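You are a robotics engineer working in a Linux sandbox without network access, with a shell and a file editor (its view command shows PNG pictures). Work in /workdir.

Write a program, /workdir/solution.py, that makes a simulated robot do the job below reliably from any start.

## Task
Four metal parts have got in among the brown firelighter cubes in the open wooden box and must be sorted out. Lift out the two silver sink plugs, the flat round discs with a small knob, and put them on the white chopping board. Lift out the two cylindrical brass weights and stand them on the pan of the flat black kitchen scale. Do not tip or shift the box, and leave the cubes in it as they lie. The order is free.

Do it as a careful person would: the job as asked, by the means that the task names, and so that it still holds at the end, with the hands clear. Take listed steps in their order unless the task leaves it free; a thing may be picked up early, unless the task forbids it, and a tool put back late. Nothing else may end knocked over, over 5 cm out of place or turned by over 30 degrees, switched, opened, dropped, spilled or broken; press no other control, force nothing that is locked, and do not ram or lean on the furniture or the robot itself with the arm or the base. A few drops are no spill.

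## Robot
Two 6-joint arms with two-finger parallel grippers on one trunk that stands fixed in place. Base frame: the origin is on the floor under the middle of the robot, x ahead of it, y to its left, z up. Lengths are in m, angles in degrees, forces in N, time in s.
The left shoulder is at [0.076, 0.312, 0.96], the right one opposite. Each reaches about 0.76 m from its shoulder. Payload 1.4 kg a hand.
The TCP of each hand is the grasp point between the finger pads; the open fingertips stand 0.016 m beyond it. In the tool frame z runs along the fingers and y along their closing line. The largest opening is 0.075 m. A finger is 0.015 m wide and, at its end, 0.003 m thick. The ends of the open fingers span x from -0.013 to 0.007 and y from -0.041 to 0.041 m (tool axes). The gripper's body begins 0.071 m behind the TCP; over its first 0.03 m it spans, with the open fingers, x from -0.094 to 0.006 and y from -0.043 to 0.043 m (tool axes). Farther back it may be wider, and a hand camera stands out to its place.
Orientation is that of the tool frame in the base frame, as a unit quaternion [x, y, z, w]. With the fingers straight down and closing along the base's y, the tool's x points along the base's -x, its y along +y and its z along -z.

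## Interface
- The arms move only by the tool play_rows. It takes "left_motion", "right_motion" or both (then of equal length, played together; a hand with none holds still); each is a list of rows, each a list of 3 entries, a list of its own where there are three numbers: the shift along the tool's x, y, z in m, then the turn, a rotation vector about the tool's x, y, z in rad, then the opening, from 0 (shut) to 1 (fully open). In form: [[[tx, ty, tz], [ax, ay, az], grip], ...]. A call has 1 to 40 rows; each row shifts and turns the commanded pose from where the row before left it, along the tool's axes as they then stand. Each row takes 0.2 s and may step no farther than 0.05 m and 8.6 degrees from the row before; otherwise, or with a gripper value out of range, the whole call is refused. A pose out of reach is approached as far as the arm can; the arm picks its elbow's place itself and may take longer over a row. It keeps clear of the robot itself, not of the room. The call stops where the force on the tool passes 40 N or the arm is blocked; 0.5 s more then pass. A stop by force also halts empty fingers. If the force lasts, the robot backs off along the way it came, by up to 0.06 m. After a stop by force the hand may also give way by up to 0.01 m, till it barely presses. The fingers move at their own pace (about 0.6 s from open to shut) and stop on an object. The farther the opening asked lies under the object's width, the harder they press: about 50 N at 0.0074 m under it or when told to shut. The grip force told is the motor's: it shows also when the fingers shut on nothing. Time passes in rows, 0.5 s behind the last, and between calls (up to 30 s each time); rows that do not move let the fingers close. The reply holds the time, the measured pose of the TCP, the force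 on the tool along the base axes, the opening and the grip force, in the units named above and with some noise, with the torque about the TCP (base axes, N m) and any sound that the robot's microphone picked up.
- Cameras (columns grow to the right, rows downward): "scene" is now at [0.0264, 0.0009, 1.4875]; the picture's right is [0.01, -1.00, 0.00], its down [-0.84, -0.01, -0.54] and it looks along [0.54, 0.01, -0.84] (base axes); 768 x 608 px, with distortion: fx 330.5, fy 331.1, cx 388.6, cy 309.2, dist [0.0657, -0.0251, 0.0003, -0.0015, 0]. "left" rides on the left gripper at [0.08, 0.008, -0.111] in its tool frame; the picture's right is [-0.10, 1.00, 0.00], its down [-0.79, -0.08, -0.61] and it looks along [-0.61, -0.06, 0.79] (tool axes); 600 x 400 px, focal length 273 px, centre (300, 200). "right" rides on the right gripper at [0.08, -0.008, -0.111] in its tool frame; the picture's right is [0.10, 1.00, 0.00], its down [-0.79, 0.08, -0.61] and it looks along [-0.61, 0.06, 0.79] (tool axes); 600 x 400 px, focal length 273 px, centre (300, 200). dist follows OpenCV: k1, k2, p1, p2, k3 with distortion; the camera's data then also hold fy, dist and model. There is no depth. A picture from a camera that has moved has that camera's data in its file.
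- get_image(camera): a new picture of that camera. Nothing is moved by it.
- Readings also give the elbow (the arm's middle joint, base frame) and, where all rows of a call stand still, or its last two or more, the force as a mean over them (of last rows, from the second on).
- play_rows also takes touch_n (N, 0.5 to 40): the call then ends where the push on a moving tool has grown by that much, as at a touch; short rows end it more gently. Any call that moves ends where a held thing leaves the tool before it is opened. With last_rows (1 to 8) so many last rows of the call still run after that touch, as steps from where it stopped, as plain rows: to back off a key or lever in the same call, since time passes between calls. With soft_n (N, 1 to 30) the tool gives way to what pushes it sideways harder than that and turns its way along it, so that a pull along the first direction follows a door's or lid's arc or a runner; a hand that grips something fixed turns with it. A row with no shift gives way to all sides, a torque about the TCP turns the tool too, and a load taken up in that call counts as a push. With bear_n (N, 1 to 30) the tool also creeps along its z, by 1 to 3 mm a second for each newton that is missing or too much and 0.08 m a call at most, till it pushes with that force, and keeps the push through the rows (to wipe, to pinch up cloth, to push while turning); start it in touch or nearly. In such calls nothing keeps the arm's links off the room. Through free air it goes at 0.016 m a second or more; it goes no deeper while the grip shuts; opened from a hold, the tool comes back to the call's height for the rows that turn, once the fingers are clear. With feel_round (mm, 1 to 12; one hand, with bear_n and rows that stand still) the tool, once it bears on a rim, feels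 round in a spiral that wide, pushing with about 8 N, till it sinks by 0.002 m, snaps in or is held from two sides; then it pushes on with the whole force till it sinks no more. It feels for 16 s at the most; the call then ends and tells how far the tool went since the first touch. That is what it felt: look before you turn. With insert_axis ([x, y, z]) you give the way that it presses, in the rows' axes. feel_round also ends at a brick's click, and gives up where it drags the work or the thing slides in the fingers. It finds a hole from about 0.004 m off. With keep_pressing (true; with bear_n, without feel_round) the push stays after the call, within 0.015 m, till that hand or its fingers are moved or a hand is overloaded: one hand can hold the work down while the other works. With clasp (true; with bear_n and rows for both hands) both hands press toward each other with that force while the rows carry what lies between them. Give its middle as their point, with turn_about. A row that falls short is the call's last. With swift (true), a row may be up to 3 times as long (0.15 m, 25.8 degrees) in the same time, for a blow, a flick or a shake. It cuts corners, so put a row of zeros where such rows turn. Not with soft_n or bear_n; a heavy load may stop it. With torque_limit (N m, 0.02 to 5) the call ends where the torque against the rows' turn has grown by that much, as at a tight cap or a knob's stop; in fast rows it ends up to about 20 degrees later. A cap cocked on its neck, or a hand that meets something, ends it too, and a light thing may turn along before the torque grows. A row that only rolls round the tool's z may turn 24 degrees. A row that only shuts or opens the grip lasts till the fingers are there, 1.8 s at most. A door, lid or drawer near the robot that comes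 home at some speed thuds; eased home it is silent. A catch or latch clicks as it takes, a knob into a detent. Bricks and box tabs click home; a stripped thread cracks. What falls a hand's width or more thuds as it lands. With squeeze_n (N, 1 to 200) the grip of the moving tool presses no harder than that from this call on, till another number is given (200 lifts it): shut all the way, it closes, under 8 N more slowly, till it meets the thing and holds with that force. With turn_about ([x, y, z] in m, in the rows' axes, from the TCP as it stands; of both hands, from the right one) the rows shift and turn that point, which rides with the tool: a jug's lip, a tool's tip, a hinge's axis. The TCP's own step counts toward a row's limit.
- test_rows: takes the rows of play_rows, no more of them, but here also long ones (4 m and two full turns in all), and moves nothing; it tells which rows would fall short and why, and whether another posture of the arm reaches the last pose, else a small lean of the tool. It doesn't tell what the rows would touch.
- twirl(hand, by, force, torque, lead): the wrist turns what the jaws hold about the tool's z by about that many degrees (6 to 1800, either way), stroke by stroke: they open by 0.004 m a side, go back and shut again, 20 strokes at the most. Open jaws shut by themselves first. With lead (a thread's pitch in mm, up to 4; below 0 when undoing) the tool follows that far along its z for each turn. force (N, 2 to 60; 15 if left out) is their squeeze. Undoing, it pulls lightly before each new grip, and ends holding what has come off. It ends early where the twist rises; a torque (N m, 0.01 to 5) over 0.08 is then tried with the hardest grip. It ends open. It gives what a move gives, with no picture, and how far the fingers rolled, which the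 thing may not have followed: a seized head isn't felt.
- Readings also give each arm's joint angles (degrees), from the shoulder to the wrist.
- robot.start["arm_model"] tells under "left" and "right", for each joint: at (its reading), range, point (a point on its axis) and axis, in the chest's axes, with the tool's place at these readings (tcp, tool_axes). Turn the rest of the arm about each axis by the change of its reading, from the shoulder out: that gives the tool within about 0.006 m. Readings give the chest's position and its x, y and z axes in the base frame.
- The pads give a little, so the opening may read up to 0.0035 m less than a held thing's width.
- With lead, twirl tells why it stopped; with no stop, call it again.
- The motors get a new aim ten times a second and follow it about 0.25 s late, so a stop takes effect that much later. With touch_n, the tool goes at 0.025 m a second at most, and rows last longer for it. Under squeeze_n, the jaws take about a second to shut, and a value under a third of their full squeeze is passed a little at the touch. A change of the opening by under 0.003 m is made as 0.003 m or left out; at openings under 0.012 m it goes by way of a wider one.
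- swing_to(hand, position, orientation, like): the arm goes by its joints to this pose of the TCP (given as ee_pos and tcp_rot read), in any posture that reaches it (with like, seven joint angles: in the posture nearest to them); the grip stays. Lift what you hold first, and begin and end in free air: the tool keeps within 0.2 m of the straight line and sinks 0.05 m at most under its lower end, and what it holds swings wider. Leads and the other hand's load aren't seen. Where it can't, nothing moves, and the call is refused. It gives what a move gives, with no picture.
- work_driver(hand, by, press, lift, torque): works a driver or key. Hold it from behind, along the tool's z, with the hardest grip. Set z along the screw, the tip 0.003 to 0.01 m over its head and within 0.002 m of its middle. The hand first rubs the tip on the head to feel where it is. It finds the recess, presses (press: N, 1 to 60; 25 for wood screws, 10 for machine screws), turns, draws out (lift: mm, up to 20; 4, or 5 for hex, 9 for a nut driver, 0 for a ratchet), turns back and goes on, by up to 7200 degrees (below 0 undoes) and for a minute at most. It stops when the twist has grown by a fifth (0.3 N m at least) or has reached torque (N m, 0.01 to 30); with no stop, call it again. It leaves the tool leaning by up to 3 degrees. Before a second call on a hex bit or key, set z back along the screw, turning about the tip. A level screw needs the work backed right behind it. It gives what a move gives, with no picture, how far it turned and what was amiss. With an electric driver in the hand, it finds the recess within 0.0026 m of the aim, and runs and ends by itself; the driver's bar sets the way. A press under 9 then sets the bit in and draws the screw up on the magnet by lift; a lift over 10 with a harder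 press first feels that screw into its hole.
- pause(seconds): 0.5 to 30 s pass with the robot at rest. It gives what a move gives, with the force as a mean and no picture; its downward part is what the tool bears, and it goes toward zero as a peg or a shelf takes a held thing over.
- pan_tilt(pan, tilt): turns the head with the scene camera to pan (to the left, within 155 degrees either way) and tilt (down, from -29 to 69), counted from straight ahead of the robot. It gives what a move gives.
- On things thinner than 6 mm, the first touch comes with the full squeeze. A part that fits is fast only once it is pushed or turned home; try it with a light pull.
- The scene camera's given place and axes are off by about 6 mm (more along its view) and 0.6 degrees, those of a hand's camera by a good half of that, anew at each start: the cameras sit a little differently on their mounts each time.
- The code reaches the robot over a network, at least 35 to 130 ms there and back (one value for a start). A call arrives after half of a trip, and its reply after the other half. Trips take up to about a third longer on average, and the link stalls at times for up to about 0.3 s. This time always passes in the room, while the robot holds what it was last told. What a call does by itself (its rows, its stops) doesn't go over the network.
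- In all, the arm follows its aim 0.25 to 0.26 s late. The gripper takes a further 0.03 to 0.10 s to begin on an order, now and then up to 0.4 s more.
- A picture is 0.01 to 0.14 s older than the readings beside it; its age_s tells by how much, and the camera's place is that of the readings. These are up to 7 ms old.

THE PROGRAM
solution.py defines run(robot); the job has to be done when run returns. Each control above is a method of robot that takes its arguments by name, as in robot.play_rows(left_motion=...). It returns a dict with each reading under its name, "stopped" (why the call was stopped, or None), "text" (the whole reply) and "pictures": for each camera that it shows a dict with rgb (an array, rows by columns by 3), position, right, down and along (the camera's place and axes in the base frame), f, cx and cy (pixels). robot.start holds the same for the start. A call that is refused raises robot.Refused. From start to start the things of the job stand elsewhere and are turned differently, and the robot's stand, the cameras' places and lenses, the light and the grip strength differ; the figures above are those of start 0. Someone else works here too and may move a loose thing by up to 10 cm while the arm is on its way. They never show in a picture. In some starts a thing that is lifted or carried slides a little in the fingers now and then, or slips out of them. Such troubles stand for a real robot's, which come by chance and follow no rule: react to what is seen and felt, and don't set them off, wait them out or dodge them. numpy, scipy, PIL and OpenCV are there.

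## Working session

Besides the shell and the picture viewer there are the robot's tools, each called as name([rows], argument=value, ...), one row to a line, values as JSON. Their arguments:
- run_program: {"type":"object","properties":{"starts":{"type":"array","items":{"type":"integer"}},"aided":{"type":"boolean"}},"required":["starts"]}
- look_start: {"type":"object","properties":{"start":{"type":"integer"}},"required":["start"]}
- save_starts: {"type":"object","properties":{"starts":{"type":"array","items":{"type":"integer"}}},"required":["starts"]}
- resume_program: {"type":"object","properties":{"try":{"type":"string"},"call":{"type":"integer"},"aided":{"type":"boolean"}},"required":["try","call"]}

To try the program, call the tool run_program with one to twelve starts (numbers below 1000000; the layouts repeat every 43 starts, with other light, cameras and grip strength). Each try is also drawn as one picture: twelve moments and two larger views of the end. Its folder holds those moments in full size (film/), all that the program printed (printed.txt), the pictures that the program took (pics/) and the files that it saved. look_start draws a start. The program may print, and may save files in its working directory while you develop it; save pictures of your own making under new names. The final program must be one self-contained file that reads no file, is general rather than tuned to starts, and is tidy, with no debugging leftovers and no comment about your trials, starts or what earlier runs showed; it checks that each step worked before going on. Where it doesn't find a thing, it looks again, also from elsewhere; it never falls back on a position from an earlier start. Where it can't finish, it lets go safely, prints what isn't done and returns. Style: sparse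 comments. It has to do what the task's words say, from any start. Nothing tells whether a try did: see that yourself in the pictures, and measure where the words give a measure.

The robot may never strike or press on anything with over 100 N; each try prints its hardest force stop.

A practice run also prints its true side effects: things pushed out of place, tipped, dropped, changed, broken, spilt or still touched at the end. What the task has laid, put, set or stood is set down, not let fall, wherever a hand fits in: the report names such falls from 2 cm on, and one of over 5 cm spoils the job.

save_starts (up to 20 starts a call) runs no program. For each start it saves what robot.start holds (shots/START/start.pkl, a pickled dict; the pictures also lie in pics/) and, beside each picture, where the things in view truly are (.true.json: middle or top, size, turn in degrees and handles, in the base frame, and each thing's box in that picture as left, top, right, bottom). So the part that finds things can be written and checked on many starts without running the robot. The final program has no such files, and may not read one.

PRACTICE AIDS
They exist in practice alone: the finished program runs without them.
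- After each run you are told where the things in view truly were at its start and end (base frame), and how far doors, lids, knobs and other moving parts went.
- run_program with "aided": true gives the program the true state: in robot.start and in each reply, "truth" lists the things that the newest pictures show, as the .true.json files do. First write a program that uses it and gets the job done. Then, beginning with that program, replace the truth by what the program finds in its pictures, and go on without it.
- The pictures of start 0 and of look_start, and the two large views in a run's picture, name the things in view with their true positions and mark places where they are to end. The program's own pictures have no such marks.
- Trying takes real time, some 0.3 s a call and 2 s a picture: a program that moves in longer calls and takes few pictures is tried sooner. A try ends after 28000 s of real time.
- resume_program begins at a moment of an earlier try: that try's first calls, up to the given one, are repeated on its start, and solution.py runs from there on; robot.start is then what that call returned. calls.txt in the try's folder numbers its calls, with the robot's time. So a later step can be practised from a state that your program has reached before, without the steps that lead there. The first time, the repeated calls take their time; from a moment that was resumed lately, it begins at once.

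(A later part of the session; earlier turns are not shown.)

```bash
cd /workdir; cat src/a_base.py src/e_plan.py
```

```text
"""Sorts two sink plugs and two brass weights out of a box of firelighters.

The head camera finds the box, the board and the scale. The box also serves as the
target on which each hand camera calibrates its arm and finds the parts.
"""
from dataclasses import dataclass
from functools import lru_cache, partial

import cv2
import numpy as np
from scipy.spatial.transform import Rotation

DEG = np.pi / 180
UP = np.array([0.0, 0.0, 1.0])

COUNTER = 0.91
FLOOR, CUBE_TOP, RIM = COUNTER + 0.007, COUNTER + 0.025, COUNTER + 0.07
BOARD_TOP, SCALE_TOP = COUNTER + 0.009, COUNTER + 0.018
BOX, WALL = np.array([0.075, 0.15]), 0.007
BOARD, SCALE = np.array([0.125, 0.175]), np.array([0.085, 0.11])
PAN, PAN_MIDDLE = np.array([0.073, 0.07]), np.array([0.0, 0.018, 0.0])


@dataclass(frozen=True)
class Grip:
    height: float  # of the pads' middle above the part's foot
    width: float
    cost: float = 0.0
    room: float = 0.013
    twist: float = 0.0  # a quarter turn for a part that is taken by its faces
    inset: float = 0.0  # of the pads' middle from the part's axis

    @property
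    def opening(self):
        return self.width + self.room


@dataclass(frozen=True)
class Kind:
    name: str
    goal: str
    radius: float
    shoulder: float
    knob: float
    height: float
    slack: float  # how far it may lean as it is set down
    rests: tuple  # tilts at which it comes to rest
    grips: tuple
    profile: tuple  # radius, bottom and top of body, stem and knob


PLUG = Kind("plug", "board", 0.034, 0.008, 0.010, 0.026, 20 * DEG, (0, 18, 139),
            (Grip(0.018, 0.020), Grip(0.0232, 0.020, 3)),
            ((0.0335, 0.003, 0.006), (0.005, 0.008, 0.0195), (0.0096, 0.0215, 0.0245)))
HEAVY = Kind("large weight", "scale", 0.0155, 0.029, 0.0098, 0.045, 12 * DEG, (0, 90),
             (Grip(0.016, 0.031), Grip(0.025, 0.031, 1.5), Grip(0.044, 0.0196, 4)),
             ((0.0153, 0.0005, 0.0285), (0.0056, 0.029, 0.0375), (0.0094, 0.0395, 0.0435)))
LIGHT = Kind("small weight", "scale", 0.012, 0.0225, 0.0077, 0.036, 12 * DEG, (0, 90),
             (Grip(0.0145, 0.024), Grip(0.0195, 0.024, 1.5), Grip(0.037, 0.0154, 4)),
             ((0.0118, 0.0005, 0.022), (0.0043, 0.0225, 0.030), (0.0073, 0.032, 0.0345)))


def face_grips(kind):
    """Grips along the axis of a toppled part: a plug's rim, or a weight from end to end."""
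    if kind is PLUG:
        return tuple(Grip(0.004, 0.007, 4, 0.02, twist * DEG, 0.026) for twist in (-90, 90))
    return tuple(Grip(kind.height / 2, kind.height, 2, 0.013, twist * DEG, 0.003) for twist in (-90, 90))


@dataclass(eq=False)
class Part:
    kind: Kind
    foot: np.ndarray = None
    axis: np.ndarray = None
    seen: float = 0.0  # how plainly it showed; 0 once it may have moved
    laid: bool = False  # it was set down by hand
    dropped: bool = False  # it may lie anyhow
    failures: int = 0
    blocked: tuple = ()  # tool axes with which the hand did not get to it

    @property
    def upright(self):
        return self.axis[2] > 0.999

    @property
    def toppled(self):
        return self.axis[2] < 0.5

    @property
    def spot(self):
        return np.r_[self.foot, self.axis]

    @property
    def middle(self):
        return self.foot + self.axis * self.kind.height / 2


class Trouble(Exception):
    """A step did not work as planned."""


# ---------------------------------------------------------------- geometry

def about(axis, angle):
    i, j = (axis + 1) % 3, (axis + 2) % 3
    R = np.zeros(np.shape(angle) + (3, 3))
    R[..., axis, axis] = 1
    R[..., i, i] = R[..., j, j] = np.cos(angle)
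    R[..., j, i], R[..., i, j] = np.sin(angle), -np.sin(angle)
    return R


rx, ry, rz = (partial(about, axis) for axis in range(3))


def rot(vector):
    return cv2.Rodrigues(np.asarray(vector, float))[0]


def rotvec(matrix):
    return Rotation.from_matrix(matrix).as_rotvec()


def unit(v):
    return v / (np.linalg.norm(v, axis=-1, keepdims=True) + 1e-12)


def grid(*axes):
    return np.stack(np.meshgrid(*axes, indexing="ij"), -1).reshape(-1, len(axes))


def outside(local, half):
    """Signed distance from a centred rectangle."""
    x, y = np.abs(local[..., 0]) - half[0], np.abs(local[..., 1]) - half[1]
    return np.hypot(np.maximum(x, 0), np.maximum(y, 0)) + np.minimum(np.maximum(x, y), 0)


class Frame:
    """Place and heading of a thing on the counter; heights stay absolute."""

    def __init__(self, xy, yaw, score=0.0):
        self.origin, self.yaw, self.axes, self.score = np.array([xy[0], xy[1], 0.0]), yaw, rz(yaw), score

    def world(self, points):
        return points @ self.axes.T + self.origin

    def local(self, points):
        return (points - self.origin) @ self.axes

    def shift_from(self, other):
        return np.linalg.norm(self.origin - other.origin) + 0.15 * abs(np.sin(self.yaw - other.yaw))


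# ---------------------------------------------------------------- kinematics

SIDE = {"left": 1, "right": -1}
UPPER, FORE, FORE_BEND = 0.264, np.hypot(0.245, 0.06), np.arctan2(0.06, 0.245)
SHOULDER, WRIST, TCP = 0.02, 0.074, np.array([0.044, 0.0, 0.1663])
LEVEL = ry(90 * DEG)
LOWEST = np.array([-140, -80, 28, -83, 8, -112]) * DEG
HIGHEST = np.array([140, 110, 165, 83, 172, 112]) * DEG


def arm_base(hand):
    return np.array([0.06, 0.3 * SIDE[hand], 0.96])


def tool(heading, tilt, roll=0.0):
    """Tool axes for fingers tilted from straight down toward a heading."""
    return rz(heading) @ ry(np.pi / 2 - tilt) @ rx(roll) @ LEVEL


def forward(hand, q):
    s = SIDE[hand]
    R = rz(-s * q[0])
    p = arm_base(hand) + SHOULDER * R[:, 0]
    for angle, link in ((q[1], (0, 0, UPPER)), (q[2] - np.pi / 2, (0.245, 0, 0.06)), (q[3], (WRIST, 0, 0))):
        R = R @ ry(angle)
        p = p + R @ link
    R = R @ rz(s * (q[4] - np.pi / 2)) @ rx(-s * q[5]) @ LEVEL
    return p + R @ TCP, R


def inverse(hand, p, R):
    """Joint angles for poses; the elbow comes out straight for those too far."""
    s = SIDE[hand]
    w = p - R @ TCP - arm_base(hand)
    swing = np.arctan2(w[..., 1], w[..., 0])
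    M = rz(-swing) @ R
    yaw, pitch = np.arcsin(M[..., 1, 2].clip(-1, 1)), np.arctan2(-M[..., 2, 2], M[..., 0, 2])
    N = rz(-yaw) @ ry(-pitch) @ M
    u = np.hypot(w[..., 0], w[..., 1]) - SHOULDER - WRIST * np.cos(pitch)
    v = w[..., 2] + WRIST * np.sin(pitch)
    d = np.hypot(u, v).clip(0.05, UPPER + FORE - 1e-6)
    lift = np.arctan2(u, v) - np.arccos((UPPER**2 + d * d - FORE**2) / (2 * UPPER * d))
    elbow = np.pi + FORE_BEND - np.arccos((UPPER**2 + FORE**2 - d * d) / (2 * UPPER * FORE))
    return np.stack([-s * swing, lift, elbow, pitch - lift - elbow + np.pi / 2,
                     np.pi / 2 + s * yaw, -s * np.arctan2(N[..., 2, 1], N[..., 1, 1])], -1)


def camera_mount(hand):
    s = SIDE[hand]
    right, along = unit(np.array([-0.0978 * s, 0.9952, 0])), np.array([-0.6091, -0.0598 * s, 0.7908])
    along = unit(along - right * (right @ along))
    return np.array([0.0804, 0.0079 * s, -0.1108 - 0.0004 * s]), np.array([right, np.cross(along, right), along]).T


# ---------------------------------------------------------------- planning

SWERVES, TILTS, SKEWS = np.arange(-48, 49, 8) * DEG, np.arange(2, 70, 2) * DEG, np.arange(-30, 31, 10) * DEG
RISES = np.array([0, 3, 7, 13, 21, 31, 43, 55, 67, 79, 91, 103, 115, 127, 139]) / 1000
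RELAY_COST = 3.0
MOST_LEAN = 35 * DEG  # from this a part still rights itself


@dataclass
class Way:
    """Poses from a part's place up into free air."""
    arm: Arm
    grip: Grip
    spot: np.ndarray  # the part's foot and axis
    angle: float  # between the fingers and that axis
    poses: list
    cost: float


def part_shape(kind):
    """The middle of a part's foot, then points round its body."""
    return np.vstack([np.zeros(3)] + [circle(kind.radius, z, 12, 0)[:, :3] for z in (0.0, kind.shoulder)])


def in_hand(kind, grip, angle):
    return (part_shape(kind) - [-grip.inset, 0, grip.height]) @ tool(0.0, angle, grip.twist) + PAD


def standing(feet):
    return np.c_[feet, np.tile(UP, (len(feet), 1))]


def above(side, top):
    """Distance from a prism, given the distances from its side and its top."""
    return np.hypot(np.maximum(side, 0), np.maximum(top, 0)) + np.minimum(np.maximum(side, top), 0)


class Scene:
    def __init__(self):
        self.box = self.board = self.scale = None
        self.parts = [Part(kind) for kind in (PLUG, PLUG, HEAVY, LIGHT)]
        self.stands = []

    def ground(self, points):
        things = ((self.box, BOX), (self.scale, SCALE), (self.board, BOARD))
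        over = [outside(frame.local(points), half) < 0 for frame, half in things]
        return np.select(over, [FLOOR, SCALE_TOP, BOARD_TOP], COUNTER)

    def places_round(self, point, reach, step=0.002):
        g = np.arange(-reach, reach + 1e-6, step)
        places = point + grid(g, g, [0])
        places[:, 2] = self.ground(places)
        return places

    def floor_places(self, step):
        xs, ys = (np.arange(-round(h / step), round(h / step) + 1) * step for h in BOX - WALL - 0.012)
        return self.box.world(grid(xs, ys, [FLOOR]))

    def rim_places(self, near):
        """Places where a part may stand on the box's rim, as far as the given places extend."""
        places = self.places_round(self.box.origin, 0.17) * [1, 1, 0] + RIM * UP
        close = np.all((places > near.min(0) - 0.02)[:, :2] & (places < near.max(0) + 0.02)[:, :2], 1)
        return places[close & (np.abs(outside(self.box.local(places), BOX) + 0.014) < 0.015)]

    def from_others(self, points, moving):
        """Distance from the other parts."""
        gap = np.full(points.shape[:-1], np.inf)
        for part in self.parts:
            if part is not moving and part.seen:
                offset, kind = points - part.foot, part.kind
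                z = offset @ part.axis
                r = np.sqrt(np.maximum((offset * offset).sum(-1) - z * z, 0))
                for radius, top in ((kind.radius, kind.shoulder), (kind.knob, kind.height)):
                    gap = np.minimum(gap, above(r - radius, np.maximum(z - top, -z)))
        return gap

    def clearance(self, points, low, moving):
        """Gaps to the surroundings; points marked low may come near what the part stands on."""
        z, from_box = points[..., 2], outside(self.box.local(points), BOX - WALL / 2)
        gap = np.minimum(above(np.abs(from_box) - WALL / 2, z - RIM), self.from_others(points, moving))
        points, z = points[..., ~low, :], z[..., ~low]
        gap[..., ~low] = np.min([gap[..., ~low], z - COUNTER, above(from_box[..., ~low], z - CUBE_TOP),
                                 above(outside(self.scale.local(points), SCALE), z - SCALE_TOP - 0.002),
                                 above(outside(self.board.local(points), BOARD), z - BOARD_TOP)], 0)
        return gap

    def from_rim(self, pose):
        """Gap between the box's rim and the bulk of a hand: the gripper's body and the wrist behind it."""
        rim = grid(np.linspace(-1, 1, 18), np.linspace(-1, 1, 36))
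        rim = rim[np.abs(rim).max(1) == 1] * (BOX - WALL / 2)
        rim = self.box.world(np.c_[rim, np.full(len(rim), RIM - 0.003)])
        v = (rim - pose[0][:, None]) @ pose[1] + TCP * [1, 0, 0]
        body = above(outside(v, (0.05, 0.044)), np.abs(v[..., 2] + 0.086) - 0.015)
        wrist = above(np.hypot(v[..., 0], v[..., 1]) - 0.038, np.abs(v[..., 2] + 0.15) - 0.05)
        return np.minimum(body, wrist).min(1) - WALL / 2

    def goal_spots(self, part):
        """Places to set a part down; the costs favour the middle, and a way there that leads over no other part."""
        if part.kind.goal == "scale":
            xy = grid(*[[-0.044, -0.03, -0.015, 0, 0.015, 0.03, 0.044]] * 2)
            xy = xy[np.abs(xy).max(1) > 0.025]
            feet = self.scale.world(np.c_[xy, np.full(len(xy), SCALE_TOP)] + PAN_MIDDLE)
            cost = (np.abs(xy) > 0.04).sum(1) * 0.6
        else:
            xy = grid([-0.078, -0.055, 0, 0.055, 0.078], [-0.128, -0.105, -0.055, 0, 0.055, 0.105, 0.128])
            feet = self.board.world(np.c_[xy, np.full(len(xy), BOARD_TOP)])
            cost = (np.abs(xy) > BOARD - 0.06).sum(1) * 1.2
        route = feet + np.linspace(0, 1, 40)[:, None, None] * (part.foot - feet) * [1, 1, 0]
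        gap = np.where(outside(self.box.local(route), BOX) > 0, self.from_others(route, part), 1).min(0)
        return standing(feet), cost + 1.5 * np.clip(1 - gap / part.kind.radius, 0, 1)

    def done(self, part):
        if not (part.seen and part.laid and part.upright):
            return False
        if part.kind.goal == "scale":
            return outside(self.scale.local(part.foot) - PAN_MIDDLE, PAN) < -part.kind.radius
        return outside(self.board.local(part.foot), BOARD) < -part.kind.radius

    def inside_work_area(self, point):
        """How far a point lies inside the outline round box, board and scale."""
        corners = [frame.world(grid([-1, 1], [-1, 1], [0]) * np.r_[half, 0])[:, :2]
                   for frame, half in ((self.box, BOX), (self.board, BOARD), (self.scale, SCALE))]
        return cv2.pointPolygonTest(cv2.convexHull(np.vstack(corners).astype(np.float32)), tuple(point[:2]), True)

    def resting_places(self, radius):
        """Free places in and near the box where a part can be left for a new grip."""
        spots = [foot for foot, kind in self.stands if kind.radius >= radius]
        for spot in self.box.world(grid(np.arange(-0.24, 0.25, 0.03), np.arange(-0.33, 0.34, 0.03), [0])):
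            from_box, from_board, from_scale = (outside(frame.local(spot), half) - radius for frame, half in
                                                ((self.box, BOX), (self.board, BOARD), (self.scale, SCALE)))
            on_pan = outside(self.scale.local(spot) - PAN_MIDDLE, PAN) < -radius
            on_board = from_board < -2 * radius - 0.015
            on_counter = self.inside_work_area(spot) > radius and min(from_board, from_scale) > 0.015
            if 0.015 < from_box < 0.14 and (on_pan or on_board or on_counter):
                spots.append(np.r_[spot[:2], self.ground(spot)])
        return np.array(spots).reshape(-1, 3)

    def lying_spots(self, kind):
        """Spots on which a toppled weight can be laid crosswise."""
        places = self.resting_places(PLUG.radius + 0.001)
        kept = (places[:, 2] == FLOOR) | (np.arange(len(places)) % (1 + len(places) // 8) == 0)
        axes = rz(np.arange(-120, 121, 30) * DEG)[:, :, 0]
        return np.array([np.r_[place - axis * kind.height / 2 + kind.radius * UP, axis]
                         for place in places[kept] for axis in axes]).reshape(-1, 6)

    def ways(self, arm, part, grip, spots=None, costs=0.0, gripped_at=None, per_spot=False):
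        """For each tilt, the cheapest way between free air and the part, as it lies or on one of the spots."""
        kind, skews, snug, blocked = part.kind, [0], 0.0, ()
        if spots is None:
            spots, blocked = part.spot[None], part.blocked
            skews = np.r_[SKEWS, SKEWS + np.pi] if part.toppled and not grip.twist else SKEWS
            body = part.foot + part_shape(kind) @ axes_along(part.axis, np.array([0.6, 0.8, 0.01])).T
            snug = max(0, 0.009 - self.clearance(body, np.ones(len(body), bool), part).min())
        elif grip.twist:
            gripped_at = np.pi / 2
        k, swerve, tilt, skew = grid(np.arange(len(spots)), SWERVES, TILTS, skews).T
        k = k.astype(int)
        foot, axis = spots[k, :3], spots[k, 3:]
        heading = np.arctan2(*(foot - arm_base(arm.hand)).T[1::-1]) + swerve
        x, y, _ = np.einsum("ni,nij->jn", axis, tool(heading, tilt))
        roll = skew + (np.arctan2(-y, -x) if grip.twist else np.arctan(y / (x + 1e-9)))
        x, askew, z = np.einsum("ni,nij->jn", axis, tool(heading, tilt, roll))
        roll = (roll + grip.twist + np.pi) % (2 * np.pi) - np.pi
        R, angle = tool(heading, tilt, roll), np.arctan2(-x, -z)
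        if gripped_at is None:
            if grip.twist:
                askew, angle = np.hypot(askew, z), np.full(len(k), np.pi / 2)
            load, pad = in_hand(kind, grip, angle), foot + grip.height * axis - grip.inset * R[..., 2]
        else:
            load = in_hand(kind, grip, np.full(len(k), gripped_at))
            hanging = (load - PAD) @ np.swapaxes(R, 1, 2)
            pad = np.c_[foot[:, :2] - hanging[:, 0, :2], self.ground(foot) - hanging[..., 2].min(1)]
        hand = hand_shape(arm.hand, grip.opening)
        low = np.r_[(hand[:, 2] > -0.022), np.ones(load.shape[1], bool)]
        allowed = np.r_[np.zeros(len(hand)), np.full(load.shape[1], snug)]

        def pose_of(rows, pad, tilt):
            R = tool(heading[rows], tilt, roll[rows])
            return pad - R @ PAD, R

        def points_of(rows, pose):
            return np.concatenate([placed(pose, hand), placed(pose, load[rows])], 1)

        def gap_of(rows, pose):
            gap = self.clearance(points_of(rows, pose), low, part) + allowed
            return np.minimum(gap.min(-1), self.from_rim(pose))

        def price(gap):
            return np.where(gap > 0.0015, (np.maximum(0.011 - gap, 0) / 0.003) ** 2, np.inf)

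        tips = placed((pad - R @ PAD, R), hand[hand[:, 2] > 0.013])
        sunk = self.ground(pad) - tips[..., 2].min(1)
        if kind is PLUG and gripped_at is None and not grip.twist:
            sunk = np.maximum(sunk, 0.0055 - np.einsum("nki,ni->nk", tips - foot[:, None], axis).min(1))
        sunk = np.maximum(sunk, 0)
        pad = pad + sunk[:, None] * UP
        spare = arm.spare((pad - R @ PAD, R))
        cost = (np.broadcast_to(costs, len(spots))[k] + 0.5 * (swerve / (40 * DEG)) ** 2
                + 0.5 * (tilt / (60 * DEG)) ** 2 + 0.5 * (roll / (60 * DEG)) ** 2
                + np.maximum(1 - spare / (12 * DEG), 0) ** 2 + (askew / 0.17) ** 2 + (sunk / 0.004) ** 2
                + sum(4 * np.exp(-4 * ((R - axes) ** 2).sum((1, 2))) for axes in blocked))
        past_body = (grip.height > kind.shoulder) & (np.abs(angle) > 105 * DEG)
        on_finger = (axis[:, 2] > 0.5) & (grip.twist != 0) & (kind is not PLUG)
        rows = np.flatnonzero((spare > 0) & (sunk < 0.009) & (np.abs(askew) < 0.4) & ~past_body & ~on_finger)
        rough = cost[rows] + np.concatenate([price(gap_of(r, pose_of(r, pad[r], tilt[r])))
                                             for r in np.array_split(rows, len(rows) // 1000 + 1)])
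        rows = rows[np.argsort(rough)[:np.isfinite(rough).sum()]]
        if not len(rows):
            return []
        group = tilt + 2 * k * per_spot
        rows = np.concatenate([rows[group[rows] == g][:2 if per_spot else 10] for g in np.unique(group[rows])])
        slope, rows = np.tile([0, 0.3, 0.7], len(rows)), np.repeat(rows, 3)

        away, closing = UP - slope[:, None] * rz(heading[rows])[:, :, 0], R[rows, :, 1]
        along_pads = unit(away - closing * (away * closing).sum(1, keepdims=True)) * np.hypot(1, slope)[:, None]
        tilts, gap, steps = tilt[rows], np.full(len(rows), np.inf), []
        rising, length = np.ones(len(rows), bool), np.zeros(len(rows), int)
        for rise in RISES:
            at = pad[rows] + rise * away + min(rise, 0.031) * (along_pads - away)
            while True:
                pose = pose_of(rows, at, tilts)
                short = rising & (arm.spare(pose) < 0)
                if not np.any(short & (tilts < 80 * DEG)):
                    break
                tilts = tilts + short * DEG
            gap[rising] = np.minimum(gap[rising], gap_of(rows[rising], (pose[0][rising], pose[1][rising])))
            gap[short] = 0
            length += rising
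            rising &= ~short & (points_of(rows, pose)[..., 2].min(1) < AIRBORNE)
            steps.append(pose)
        total = cost[rows] + price(gap * ~rising) + 0.3 * slope + 0.5 * ((tilts - tilt[rows]) / (20 * DEG)) ** 2
        best = {}
        for i in np.argsort(-total):
            if np.isfinite(total[i]):
                poses = [(p[i], R[i]) for p, R in steps[:length[i]]]
                best[group[rows[i]]] = Way(arm, grip, spots[k[rows[i]]], angle[rows[i]], poses, total[i])
        return list(best.values())

    def plan(self, arms, part):
        """The cheapest way to move a part toward its goal: cost, pick, and the spot to leave it on, if any."""
        kind, goal, best = part.kind, self.goal_spots(part), (np.inf, None, None)
        grips = kind.grips + (face_grips(kind) if part.toppled else ())
        picks, puts = [], []
        for grip in grips:
            if grip.cost < best[0]:
                for arm in arms:
                    picks += self.ways(arm, part, grip)
                    puts += self.ways(arm, part, grip, *goal)
                best = (*best_pair(kind, picks, puts), None)
        if best[0] < RELAY_COST + 2 or not (picks and puts):
            return best
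        spots = standing(self.resting_places(kind.radius))
        if kind is not PLUG and part.toppled:
            spots = np.vstack([spots, self.lying_spots(kind)])
        stops = [way for arm, grip in dict.fromkeys((way.arm, way.grip) for way in picks + puts) if len(spots)
                 for way in self.ways(arm, part, grip, spots, per_spot=True)]
        for spot in spots:
            there = [way for way in stops if np.array_equal(way.spot, spot)]
            cost, pick = best_pair(kind, picks, there)
            cost += best_pair(kind, [way for way in there if not way.grip.twist], puts)[0]
            cost += RELAY_COST + 5 * max(0, outside(self.box.local(spot[:3]), BOX))
            best = min(best, (cost, pick, spot), key=first)
        return best


def first(items):
    return items[0]


def lean_cost(kind, gripped_at, put):
    lean = abs(put.angle - gripped_at)
    return 2.5 * (lean / kind.slack) ** 2 if lean < MOST_LEAN else np.inf


def best_pair(kind, picks, puts):
    pairs = [(pick.cost + put.cost + pick.grip.cost + lean_cost(kind, pick.angle, put), pick)
             for pick in picks for put in puts if pick.arm is put.arm and pick.grip == put.grip]
    return min([(np.inf, None)] + pairs, key=first)
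```

```bash
cd /workdir; cat src/f_job.py
```

```text
# ---------------------------------------------------------------- the job

HEAD_SPREAD = np.diag([0.6 * DEG] * 3 + [0.007] * 3) ** 2
HEAD_AIMS = ((-3, 48), (-20, 45), (15, 45), (0, 35), (0, 62))
THINGS = (("box", BOX, lambda view: find_box(view, HEAD_SPREAD * 1e-4)[0], 0.004),
          ("board", BOARD, find_board, 0.012), ("scale", SCALE, find_scale, 0.012))
FOUND, PLAIN, CERTAIN = 0.095, 0.125, 0.18
MOST_FAILURES, MOST_ROUNDS = 8, 36


class Job:
    def __init__(self, robot):
        self.robot, self.scene = robot, Scene()
        self.arms = [Arm(robot, hand) for hand in SIDE]
        self.head_error = self.overview = None
        self.clues, self.turns = [], 0

    def head_view(self):
        view = View(self.robot.get_image(camera="scene")["pictures"]["scene"])
        if self.head_error is None:
            error = find_box(view, HEAD_SPREAD)[1]
            if error is None:
                return view
            self.head_error = error.reshape(2, 3) @ view.axes
        turn, shift = self.head_error @ view.axes.T
        view.axes, view.eye = rot(turn) @ view.axes, view.eye + shift
        LOG.append(dict(hand="scene", view=slim(view), box=self.scene.box, parts=[(p.kind.name, p.foot) for p in self.scene.parts]))  # DEV
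        return view

    def find_things(self):
        scene = self.scene
        for pan, tilt in HEAD_AIMS:
            self.robot.pan_tilt(pan=pan, tilt=tilt)
            self.overview = self.head_view()
            found = [find(self.overview) for _, _, find, _ in THINGS]
            if all(found):
                scene.box, scene.board, scene.scale = found
                return
        raise Trouble("the box, the board and the scale were not all found")

    def follow_things(self, view):
        """Keeps up with a box, board or scale that has been moved; tells whether one was."""
        moved = False
        for name, half, find, slack in THINGS:
            old, new = getattr(self.scene, name), find(view)
            if new and new.score > 0.8 * old.score and new.shift_from(old) > slack:
                print(f"The {name} has moved.")
                for part in self.scene.parts:
                    if part.seen and outside(old.local(part.foot), half) < 0:
                        part.foot, part.seen = part.foot + new.origin - old.origin, 0
                setattr(self.scene, name, new)
                moved = True
        return moved

    def survey(self, arm, points, count):
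        """Views of the points from different sides; those that the box vouches for come first."""
        views, weights = [], np.ones(len(points))
        self.park(other_than=arm)
        arm.set_width(WIDEST)
        for _ in range(count + 2):
            self.turns += 1
            pose, sight = arm.lookout(self.scene.box, points, weights, views, self.turns)
            arm.travel(pose)
            views.append(arm.look(self.scene.box))
            weights *= 1 - 0.8 * sight
            if sum(view.fitted for view in views) == count:
                break
        return [view for view in views if view.fitted] or views[:count]

    def park(self, other_than=None):
        for arm in self.arms:
            if arm is not other_than:
                arm.park()

    def nearest_arm(self, point):
        return min(self.arms, key=lambda arm: np.linalg.norm(point - arm_base(arm.hand)))

    def identify(self, part, views, places, any_pose, hint=np.zeros(3)):
        """Score, foot and axis of the best match above the places."""
        scene, kind = self.scene, part.kind
        feet = np.vstack([places, scene.rim_places(places)]) if part.dropped else places
        feet = feet[scene.from_others(feet + 0.004 * UP, part) > kind.radius - 0.005]
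        places = places[scene.from_others(places + 0.012 * UP, part) > 0.008]
        best = find_upright(views, scene.box, kind, feet) if len(feet) else (0, np.zeros(3), UP)
        print("found", kind.name, len(views), round(best[0], 2), (scene.box.local(best[1]) * 1000).round(1))  # DEV
        if any_pose and len(places) and best[0] < CERTAIN:
            value, foot, axis = find_fallen(views, scene.box, kind, places, hint)
            print("found fallen", round(value, 2), (scene.box.local(foot) * 1000).round(1), axis.round(2))  # DEV
            doubt = 0.0 if part.dropped and outside(scene.box.local(foot), BOX) > 0 else 0.04  # cubes mislead
            if axis[2] < np.cos(8 * DEG) and value > best[0] + doubt + (0.01 if part.dropped else 0.04):
                best = (value - doubt, foot, axis)
        return best

    def inspect(self, part, arm):
        """Looks for a part where it was last known to be; a faint match has to be just there."""
        points = part.middle + 0.5 * (part.kind.radius + 0.01) * grid([-1, 1], [-1, 1], [-1, 1])
        any_pose, hint = part.dropped or not part.upright, part.axis * (part.seen > 0)
        places, views, part.seen = self.scene.places_round(part.middle, 0.02), [], 0
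        for count in [3] if any_pose else [1, 2]:
            views += self.survey(arm, points, count)
            value, foot, axis = self.identify(part, views, places, any_pose, hint)
            expected = part.laid or np.linalg.norm(foot - part.foot) < 0.006
            if value > (FOUND if expected and count > 1 else PLAIN):
                part.seen, part.foot, part.axis = value, foot, axis
                break

    def search(self):
        """Looks for the missing parts where something has changed, and all over the box."""
        scene, corners = self.scene, grid([-0.02, 0.02], [-0.02, 0.02], [-0.01, 0.01])
        missing = [part for part in scene.parts if not part.seen]
        for clue in self.clues[:4] + [None]:
            if all(part.seen > CERTAIN for part in missing):
                break
            if clue is None:
                points, places = scene.floor_places(0.04), scene.floor_places(0.002)
                points = np.vstack([points, points + 0.025 * UP])
                views = [view for arm in self.arms for view in self.survey(arm, points, 3)]
            else:
                places, views = scene.places_round(clue, 0.04), self.survey(self.nearest_arm(clue), clue + corners, 3)
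            for part in missing:
                best = self.identify(part, views, places, True)
                if best[0] > max(part.seen, FOUND):
                    part.seen, part.foot, part.axis = best

    def take_stock(self):
        """Brings what is known up to date."""
        scene = self.scene
        self.park()
        before, self.overview = self.overview, self.head_view()
        self.follow_things(self.overview)
        changes = changed_places(before, self.overview)
        print("dev changes", [(scene.box.local(c)[:2] * 1000).round().tolist() for c in changes if scene.inside_work_area(c) > -0.1])  # DEV
        for part in scene.parts:
            if part.foot is not None:
                if not part.seen or np.any(np.linalg.norm(changes - part.middle, axis=1) < part.kind.radius + 0.012):
                    self.inspect(part, self.nearest_arm(part.foot))
        self.clues = [clue for clue in list(changes) + self.clues if scene.inside_work_area(clue) > -0.1
                      and outside(scene.box.local(clue), BOX) > 0 and scene.from_others(clue, None) > 0.02]
        self.search()
        for part in scene.parts:
            if not part.seen:
                part.foot, part.failures = None, part.failures + 1
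        if all(part.seen for part in scene.parts):
            self.clues = []

    def pick(self, part, planned):
        scene, arm, kind, before = self.scene, planned.arm, part.kind, part.middle
        self.inspect(part, arm)
        if not part.seen or np.linalg.norm(part.middle - before) > 0.012:
            raise Trouble("it is no longer where it was")
        ways = [way for way in scene.ways(arm, part, planned.grip) if abs(way.angle - planned.angle) < 20 * DEG]
        if not ways:
            raise Trouble("there is no room for the hand")
        way = min(ways, key=lambda w: w.cost + abs(w.angle - planned.angle) / (4 * DEG))
        print("pick", kind.name, arm.hand, (way.grip.height, round(way.grip.twist / DEG)), round(way.angle / DEG), len(way.poses), ((part.middle - before) * 1000).round(1))  # DEV
        arm.set_width(way.grip.opening)
        arm.travel(way.poses[-1])
        arm.route = way.poses
        arm.step_to(way.poses[-1])
        arm.step_to(way.poses[-1])
        arm.look(scene.box)
        free_lag = arm.lag
        for pose in way.poses[::-1]:
            arm.sink_to(pose)
            if arm.push > 0.025:
                part.blocked += (way.poses[0][1],)
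                raise Trouble("the hand is blocked")
        miss = arm.pose[0] - way.poses[0][0]
        for _ in range(8):
            before, miss = miss, arm.step_to(way.poses[0])
            if arm.push > 0.017 or np.abs(miss).max() < 0.0013 and np.abs(miss - before).max() < 0.002:
                break
        arm.set_width(0)
        if arm.push > 0.01:
            arm.lag = free_lag
        print("grip", (miss * 1000).round(1), arm.width, ((arm.pose[0] - way.poses[0][0]) * 1000).round(1))  # DEV
        if abs(arm.width - way.grip.width + 0.001) > 0.003:
            arm.let_go(max(way.grip.width, arm.width) + way.grip.room)
            raise Trouble("it is not in the fingers")
        if part.upright and part.foot[2] == FLOOR:
            scene.stands.append((part.foot, kind))
        arm.load, part.laid, part.blocked = in_hand(kind, way.grip, way.angle), False, ()
        return way

    def put(self, part, picked, spots, costs=0.0):
        scene, arm, kind = self.scene, picked.arm, part.kind
        ways = scene.ways(arm, part, picked.grip, spots, costs, picked.angle)
        way = min(ways, key=lambda w: w.cost + lean_cost(kind, picked.angle, w), default=None)
        if way is None or abs(way.angle - picked.angle) > MOST_LEAN:
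            raise Trouble("there is no room to set it down")
        print("put", arm.hand, round(way.angle / DEG), len(way.poses), way.spot.round(3))  # DEV
        arm.travel(way.poses[-1], 0.03)
        arm.step_to(way.poses[-1])
        if self.follow_things(self.head_view()):
            raise Trouble("something has been moved")
        arm.route, part.foot, part.axis = way.poses, way.spot[:3], way.spot[3:]
        arm.lower(way.poses[::-1])
        print("touch", ((arm.pose[0] - way.poses[0][0]) * 1000).round(1), round(arm.push * 1000, 1))  # DEV
        part.laid, part.dropped = True, not part.upright

    def move(self, part, planned, spot):
        """Takes a part to its goal or the given spot; failing that, back to where it was."""
        arm, picked = planned.arm, self.pick(part, planned)
        for target in (spot, spot, part.spot):
            try:
                arm.withdraw()
                self.put(part, picked, *(self.scene.goal_spots(part) if target is None else [target[None]]))
                break
            except Trouble as trouble:
                if not arm.holding:
                    self.clues.insert(0, arm.pose[0] * [1, 1, 0] + (COUNTER + 0.02) * UP)
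                    part.foot, part.dropped = None, True
                    raise
                print(f"The {part.kind.name} is still in the hand: {trouble}.")
                part.failures += 1
        arm.let_go(picked.grip.opening)

    def next_move(self):
        """Does the easiest thing that is left; False when there is none."""
        scene = self.scene
        waiting = [part for part in scene.parts if not scene.done(part) and part.failures < MOST_FAILURES]
        plans = [(*scene.plan(self.arms, part), part) for part in waiting if part.seen]
        _, way, spot, part = min(plans, key=lambda plan: plan[0] + plan[3].failures, default=[None] * 4)
        if way is None:
            for *_, part in plans:  # out of reach, or mistaken: look afresh
                self.clues.insert(0, part.middle)
                part.foot, part.seen, part.dropped, part.failures = None, 0, False, part.failures + 2
            return any(part.failures < MOST_FAILURES for part in waiting)
        try:
            self.move(part, way, spot)
        except Trouble as trouble:
            print(f"The {part.kind.name} has to be tried again: {trouble}.")
            part.failures += 1
        way.arm.load, part.seen = None, 0
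        return True

    def sort(self):
        for arm in self.arms:
            arm.unfold()
        self.find_things()
        for _ in range(MOST_ROUNDS):
            try:
                self.take_stock()
                if not self.next_move():
                    break
            except Trouble as trouble:
                print(f"Looking round was cut short: {trouble}.")
        self.park()


def run(robot):
    job = Job(robot)
    try:
        job.sort()
    except Trouble as trouble:
        print(f"Stopped: {trouble}.")
    for part in job.scene.parts:
        if not job.scene.done(part):
            print(f"Not done: a {part.kind.name} is not on the {part.kind.goal}.")
```

```bash
cd /workdir; cat src/d_arm.py
```

```text
# ---------------------------------------------------------------- arms

PAD = np.array([0.0, 0.0, 0.006])
AIRBORNE = RIM + 0.018


def hand_shape(hand, width):
    """Points on the gripper and its camera, in tool axes."""
    z = np.arange(0.016, -0.072, -0.004)
    thick = np.interp(-z, [-0.016, 0, 0.01, 0.025, 0.046, 0.06], [0.003, 0.0045, 0.007, 0.0125, 0.0215, 0.026])
    top = np.interp(-z, [-0.016, -0.005, 0.015, 0.03, 0.06], [0.003, -0.012, -0.026, -0.043, -0.07])
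    fingers = [np.c_[x + 0 * z, s * (width / 2 + y) + 0 * z, z]
               for s in (-1, 1) for x, y in ((0.007, 0), (0.007, thick), (top, 0.002))]
    eye, axes = camera_mount(hand)
    body = grid([0.006, -0.094], np.linspace(-0.046, 0.046, 5), [-0.071, -0.101])
    stalk = grid(np.arange(-0.01, 0.08, 0.008), eye[1] + np.array([-0.008, 0.008]), [-0.107, -0.125])
    side = np.array([-0.0145, 0, 0.0145])
    return np.vstack(fingers + [body, stalk, eye + (grid(side, side, side[::2]) - [0, 0, 0.012]) @ axes.T])


def placed(pose, points):
    return pose[0][..., None, :] + points @ np.swapaxes(pose[1], -1, -2)


class Arm:
    """One arm. Poses are true ones; the gap to the readings is learnt from views of the box."""

    PRIOR = np.array([1.6 * DEG] * 6 + [1.0 * DEG] * 3 + [0.006] * 3 + [0.007] * 3)
    DRIFT = np.array([0.0] * 6 + [0.2 * DEG] * 3 + [0.001] * 3 + [0.0] * 3)

    def __init__(self, robot, hand):
        self.robot, self.hand = robot, hand
        self.errors, self.spread, self.misfits = np.zeros(15), np.diag(self.PRIOR**2), 0
        self.camera_shift, self.finger_views = np.zeros(3), []
        self.grip, self.load, self.route, self.parked = 1.0, None, [], False
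        self.take_in(robot.start)
        self.command, self.lag = self.q, np.zeros(6)

    def take_in(self, reply):
        axes = Rotation.from_quat(reply[self.hand + "_tcp_rot"]).as_matrix()
        self.q = inverse(self.hand, np.array(reply[self.hand + "_ee_pos"]), axes)
        self.width = reply[self.hand + "_width"]

    def pose_at(self, q, errors=None):
        e = self.errors if errors is None else errors
        p, R = forward(self.hand, q + e[:6])
        true = R @ rot(e[6:9])
        return p + R @ e[9:12] + e[12:] - true @ self.camera_shift, true

    def joints_for(self, pose):
        e = self.errors
        R = pose[1] @ rot(e[6:9]).T
        p = pose[0] + pose[1] @ self.camera_shift - R @ e[9:12] - e[12:]
        return inverse(self.hand, p, R) - e[:6]

    def true_joints(self, pose):
        return inverse(self.hand, pose[0] - self.errors[12:], pose[1])

    def spare(self, pose):
        """How far the nearest joint, as read or in truth, is from its limit."""
        q = np.stack([self.joints_for(pose), self.true_joints(pose)])
        return np.minimum(q - LOWEST, HIGHEST - q).min((0, -1))

    @property
    def pose(self):
        return self.pose_at(self.q)

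    def shape(self):
        return np.vstack([hand_shape(self.hand, self.width)] + ([self.load] if self.holding else []))

    @property
    def holding(self):
        return self.load is not None and self.width > 0.003

    def run_rows(self, rows):
        self.parked = False
        for first in range(0, len(rows), 40):
            try:
                reply = self.robot.play_rows(**{self.hand + "_motion": rows[first:first + 40]})
            except self.robot.Refused as refusal:
                reply = dict(self.robot.pause(seconds=0.5), stopped=refusal)
            self.take_in(reply)
            REPLIES.append((len(STEPS), self.hand, reply["text"]))  # DEV
            if reply["stopped"]:
                self.command = self.q
                raise Trouble(f"the {self.hand} arm stopped: {reply['stopped']}")
            if "out of reach" in reply["text"]:  # the robot then aims for the axes that the hand has
                self.command = inverse(self.hand, forward(self.hand, self.command)[0], forward(self.hand, self.q)[1])
            if self.load is not None and not self.holding:
                raise Trouble("the part has slipped out")

    def unseen(self, q):
        """Joint motion that the readings hide; it is large near full stretch and follows slowly."""
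        true = self.true_joints(self.pose_at(q))
        bend = min(q[2], true[2]) - FORE_BEND
        return np.r_[true - q, np.sqrt(bend**2 + 0.35) - bend]

    def steer(self, way, step):
        """Leads the arm through joint readings, allowing for its lag."""
        rows, unseen = [], self.unseen(self.q)
        for q in way:
            command = q + self.lag
            command[2] = max(command[2], FORE_BEND + 4 * DEG)
            (p0, R0), (p1, R1) = forward(self.hand, self.command), forward(self.hand, command)
            turn, before, unseen = rotvec(R0.T @ R1), unseen, self.unseen(q)
            n = 1 + int(max(np.linalg.norm(p1 - p0) / step, np.linalg.norm(turn) / (7 * DEG),
                            np.abs(unseen - before).max() / (0.8 * DEG)))
            rows += [[((R0 @ rot(turn * i / n)).T @ (p1 - p0) / n).tolist(), (turn / n).tolist(), self.grip]
                     for i in range(n)]
            self.command = command
        self.run_rows(rows)

    def step_to(self, pose, step=0.008):
        """One move; part of what the arm misses it by is made up in the next."""
        q = self.joints_for(pose)
        self.steer([q], step)
        self.lag = np.clip(self.lag + 0.6 * (q - self.q), -6 * DEG, 6 * DEG)
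        STEPS.append((self.hand, q, self.command, self.q, self.pose[0] - pose[0], self.holding))  # DEV
        return self.pose[0] - pose[0]

    def sink_to(self, pose):
        """A step down among things, after which the hand has to be over its aim."""
        if all(np.linalg.norm(self.step_to(pose)[:2]) > 0.008 for _ in range(3)):
            raise Trouble("the hand is off its course")

    @property
    def push(self):
        """How far the command lies below the hand."""
        return forward(self.hand, self.q)[0][2] - forward(self.hand, self.command)[0][2]

    def lower(self, poses):
        """Follows the poses down and goes on till what is held rests on something."""
        bottom, axes = poses[-1]
        trail = []
        for pose in poses + [(bottom - k * 0.003 * UP, axes) for k in range(1, 12)]:
            (self.step_to if trail else self.sink_to)(pose)
            height, push = self.pose[0][2] - bottom[2], self.push
            if height < 0.03:
                stalled = any(push - p > max(0.012, 3 * abs(z - height)) for z, p in trail[:-1])
                if stalled and push > max(0.004, height) and height < min(trail)[0] + 0.003:
                    return
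                trail.append((height, push))
            elif push > 0.03:
                break
        raise Trouble("the part did not come to rest where it should")

    def travel(self, pose, step=0.04):
        """Goes by the joints, with everything kept above the box."""
        start, end, shape = self.q, self.joints_for(pose), self.shape()
        n = 1 + int(max(np.abs(end - start).max() / (6 * DEG), np.linalg.norm(pose[0] - self.pose[0]) / step))
        way = [start + (end - start) * i / n for i in range(1, n + 1)]
        for q in way[:-1]:
            while placed(self.pose_at(q), shape)[:, 2].min() < AIRBORNE:
                q[1] -= 0.3 * DEG
        self.lag = np.array([0, -0.5, -0.5, 0, 0, 0]) * DEG * (2 if self.holding else 1)
        self.steer(way, 0.045)

    def set_width(self, width):
        self.grip = min(1.0, width / WIDEST)
        self.run_rows([[[0, 0, 0], [0, 0, 0], self.grip]])

    def withdraw(self):
        """Goes up what is left of the way it came down."""
        for pose in self.route[1:]:
            if pose[0][2] > self.pose[0][2]:
                self.step_to(pose)
        for pose in self.route[-1:]:
            self.step_to(pose)
        self.route = []

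    def let_go(self, width):
        self.load, self.lag = None, np.zeros(6)
        self.set_width(width)

    def unfold(self):
        p, R = self.pose
        self.steer([self.joints_for((np.array([p[0] - 0.03, p[1], max(p[2], AIRBORNE + 0.03)]), R @ ry(-0.4)))], 0.03)
        self.park()

    def park(self):
        heading = 30 * DEG * SIDE[self.hand]
        if not self.parked:
            self.withdraw()
            self.travel((arm_base(self.hand) + rz(heading) @ [0.26, 0, 0.16], tool(heading, 45 * DEG)))
            (p0, R0), (p1, R1) = forward(self.hand, self.command), forward(self.hand, self.q)
            print("dev park", self.hand, ((p1 - p0) * 1000).round(), (rotvec(R1 @ R0.T) / DEG).round(1))  # DEV
            if np.linalg.norm(p1 - p0) > 0.014 or np.linalg.norm(rotvec(R1 @ R0.T)) > 1.8 * DEG:
                self.command = self.q  # the robot has reset its aim meanwhile
        self.parked = True

    def snap(self):
        """A picture, posed as well as is known, and the joint angles that go with it."""
        view = View(self.robot.get_image(camera=self.hand)["pictures"][self.hand])
        view.free = free_of_fingers(self.hand, self.width)
        eye, axes = camera_mount(self.hand)
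        R = view.axes @ axes.T
        q = inverse(self.hand, view.eye - R @ eye, R)
        if self.width > WIDEST - 0.001 and len(self.finger_views) < 4:
            self.finger_views.append(view)
            self.camera_shift = fit_mount(self.hand, self.finger_views)
        self.pose_view(view, q)
        return view, q

    def pose_view(self, view, q):
        (p, R), (eye, axes) = self.pose_at(q), camera_mount(self.hand)
        view.eye, view.axes = p + R @ (eye + self.camera_shift), R @ axes

    def look(self, box):
        """Takes a picture, and learns from it where the box shows well enough."""
        view, q = self.snap()
        p, R = self.pose_at(q)
        J = np.array([np.r_[rotvec(R1 @ R.T), p1 - p] / 1e-5
                      for p1, R1 in (self.pose_at(q, self.errors + 1e-5 * e) for e in np.eye(15))]).T
        spread = self.spread + np.diag((self.DRIFT if self.misfits < 3 else self.PRIOR) ** 2)
        expected = J @ spread @ J.T
        fits = [fit_box(view, box, p, expected, (10, 6, 4, 3, 3))]
        if fits[0][2] < 0.85:
            for turn in likely_turns(view, box, 3):
                start = np.r_[turn, (view.eye - p) - rot(turn) @ (view.eye - p)]
                fits.append(fit_box(view, box, p, expected, (14, 10, 6, 4, 3, 3), start))
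        x, information, share, count = max(fits, key=lambda fit: fit[3])
        surprise = np.sqrt(x @ np.linalg.solve(expected, x))
        print("look", self.hand, len(fits), round(share, 2), count, round(surprise, 1), (x[:3] / DEG).round(1), (x[3:] * 1000).round(1))  # DEV
        LOG.append(dict(hand=self.hand, q=q, view=slim(view), box=box, share=share, width=self.width))  # DEV
        self.misfits = 0 if share > 0.75 and surprise < 9 else self.misfits + 1
        if share < 0.6 or count < 40 or surprise > 9:
            return view
        gain = spread @ J.T @ np.linalg.inv(expected)
        left_over = np.linalg.inv(information + np.linalg.inv(expected))
        self.errors = self.errors + gain @ x
        self.spread = spread - gain @ (expected - left_over) @ gain.T
        self.pose_view(view, q)
        view.fitted = True
        LOG[-1]["view"] = slim(view)  # DEV
        return view

    def lookout(self, box, points, weights, earlier, turn):
        """The pose from which the camera best sees the points and the box, and how well it sees each."""
        rng = np.random.default_rng(turn)
        free = cv2.erode(free_of_fingers(self.hand, WIDEST), np.ones((31, 31), np.uint8))
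        shape, base, (eye, _) = hand_shape(self.hand, WIDEST), arm_base(self.hand), camera_mount(self.hand)
        outline = grid([-1, 0, 1], [-1, -0.5, 0, 0.5, 1])
        outline = outline[np.abs(outline).max(1) == 1] * BOX
        rim = box.world(np.c_[outline, np.full(len(outline), RIM)])
        middle = weights @ points / weights.sum()
        bearing = np.arctan2(*(middle - base)[1::-1])
        swing, back, z, yaw, tilt, roll = rng.uniform([-25, 0.0, 1.03, -45, 10, -105],
                                                      [25, 0.28, 1.19, 45, 75, 105], (20000, 6)).T
        radius = min(np.linalg.norm((middle - base)[:2]), 0.7) - back
        p = base + rz(bearing + swing * DEG)[:, :, 0] * radius[:, None] + (z - base[2])[:, None] * UP
        R = tool(bearing + (swing + yaw) * DEG, tilt * DEG, roll * DEG)
        fine = (self.spare((p, R)) > 0) & (self.joints_for((p, R))[:, 2] > 45 * DEG)
        fine[fine] = placed((p[fine], R[fine]), shape[::3])[..., 2].min(1) > AIRBORNE + 0.025
        p, R, roll = p[fine], R[fine], roll[fine]
        shown = sample(free, hand_pixels(self.hand, (np.vstack([points, rim]) - p[:, None]) @ R))
        eyes = (p + R @ eye)[:, None]
        near = np.minimum(1, 0.19 / np.linalg.norm(eyes - points, axis=2))
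        sight = shown[:, :len(points)] * in_sight(box, eyes, points) * near
        framed = np.minimum(shown[:, len(points):].mean(1), 0.85)
        alike = sum(np.exp(-((eyes[:, 0] - view.eye) ** 2).sum(1) / 0.07**2) for view in earlier)
        k = np.argmax(sight @ weights / weights.sum() + 0.8 * framed - np.abs(roll) / 500 - 0.15 * alike)
        return (p[k], R[k]), sight[k]
```

```bash
cd /workdir; cat dev/exp5.py; cat dev/mk5.sh; cat dev/ed.py; cat dev/lg.sh; cat dev/lg5.sh; ls runs | tail -8
```

```text
# ---- development only: the hand lets each part fall once, to practise the recovery
_pick, _rows, _run5, TRUTH = Job.pick, Arm.run_rows, _run, [None]
DROP = dict(rng=None, done=[], at=None)


def slim(v):
    return dict(rgb=cv2.imencode('.jpg', v.rgb.astype(np.uint8), [1, 97])[1], eye=v.eye, axes=v.axes, f=v.f, centre=v.centre, truth=TRUTH[0])


def pick5(self, part, planned):
    way = _pick(self, part, planned)
    if DROP['rng'] is None:
        DROP['rng'] = np.random.default_rng(int(abs(self.scene.box.origin[1]) * 1e6))
    DROP['at'] = None
    if not any(p is part for p in DROP['done']):
        DROP['done'].append(part)
        DROP['at'] = int(DROP['rng'].choice([6, 7, 8, 9, 10] + [len(way.poses)] * 7))
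    return way


def rows5(self, rows):
    if DROP['at'] is not None and self.holding:
        DROP['at'] -= 1
        if DROP['at'] < 0:
            DROP['at'] = None
            _rows(self, rows[:1 + int(DROP['rng'].integers(len(rows)))])
            width, self.load = self.width, None
            self.set_width(width + 0.012)
            self.robot.pause(seconds=1)
            self.set_width(0)
            self.command = self.q
            print('dev drop at', self.pose[0].round(3))
            raise Trouble('TEST DROP')
    _rows(self, rows)


class Spy:
    def __init__(self, robot):
        self.robot = robot

    def __getattr__(self, name):
        return getattr(self.robot, name)

    def get_image(self, camera):
        reply = self.robot.get_image(camera=camera)
        TRUTH[0] = [t for t in reply.get('truth') or [] if 'centre' in t and any(k in t['name'] for k in ('plug', 'weight', 'kindling'))]
        if camera == 'scene':
            print('dev truth', [(t['name'][:4], t['centre'], t['tilt']) for t in TRUTH[0] if t['tilt'] > 3])
        return reply


def _run(robot):
    _run5(Spy(robot))


Job.pick, Arm.run_rows = pick5, rows5
MOST_ROUNDS, MOST_FAILURES = 44, 8
_print = lambda *a: None
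cd /workdir; src/mk.sh; cat dev/exp5.py >> solution.py; python -c "import solution"
def sub(p,*pairs):
    p='/workdir/src/'+p
    s=open(p).read()
    for a,b in pairs:
        assert s.count(a)==1,(p,a,s.count(a))
        s=s.replace(a,b)
    open(p,'w').write(s)
def between(p,a,b,new):
    p='/workdir/src/'+p
    s=open(p).read(); i=s.index(a); j=s.index(b,i) if b else len(s)
    open(p,'w').write(s[:i]+new+s[j:])
def sub1(p,a,b): sub(p,(a,b))
#!/bin/bash
grep -v '^look\|^mount\|^box\|^board\|^scale' /workdir/runs/$1/log.txt | cut -c1-${2:-130}
#!/bin/bash
grep "^pick\|^The\|^Not\|^dev truth \[(\|^dev drop\|^Look\|^Stop\|fallen\|Error" /workdir/runs/$1/log.txt | sed 's/has to be tried again//; s/  */ /g' | uniq | cut -c1-${2:-100}
051_start11
051_start13
051_start40
051_start8
052_start11
052_start13
052_start40
052_start8
```

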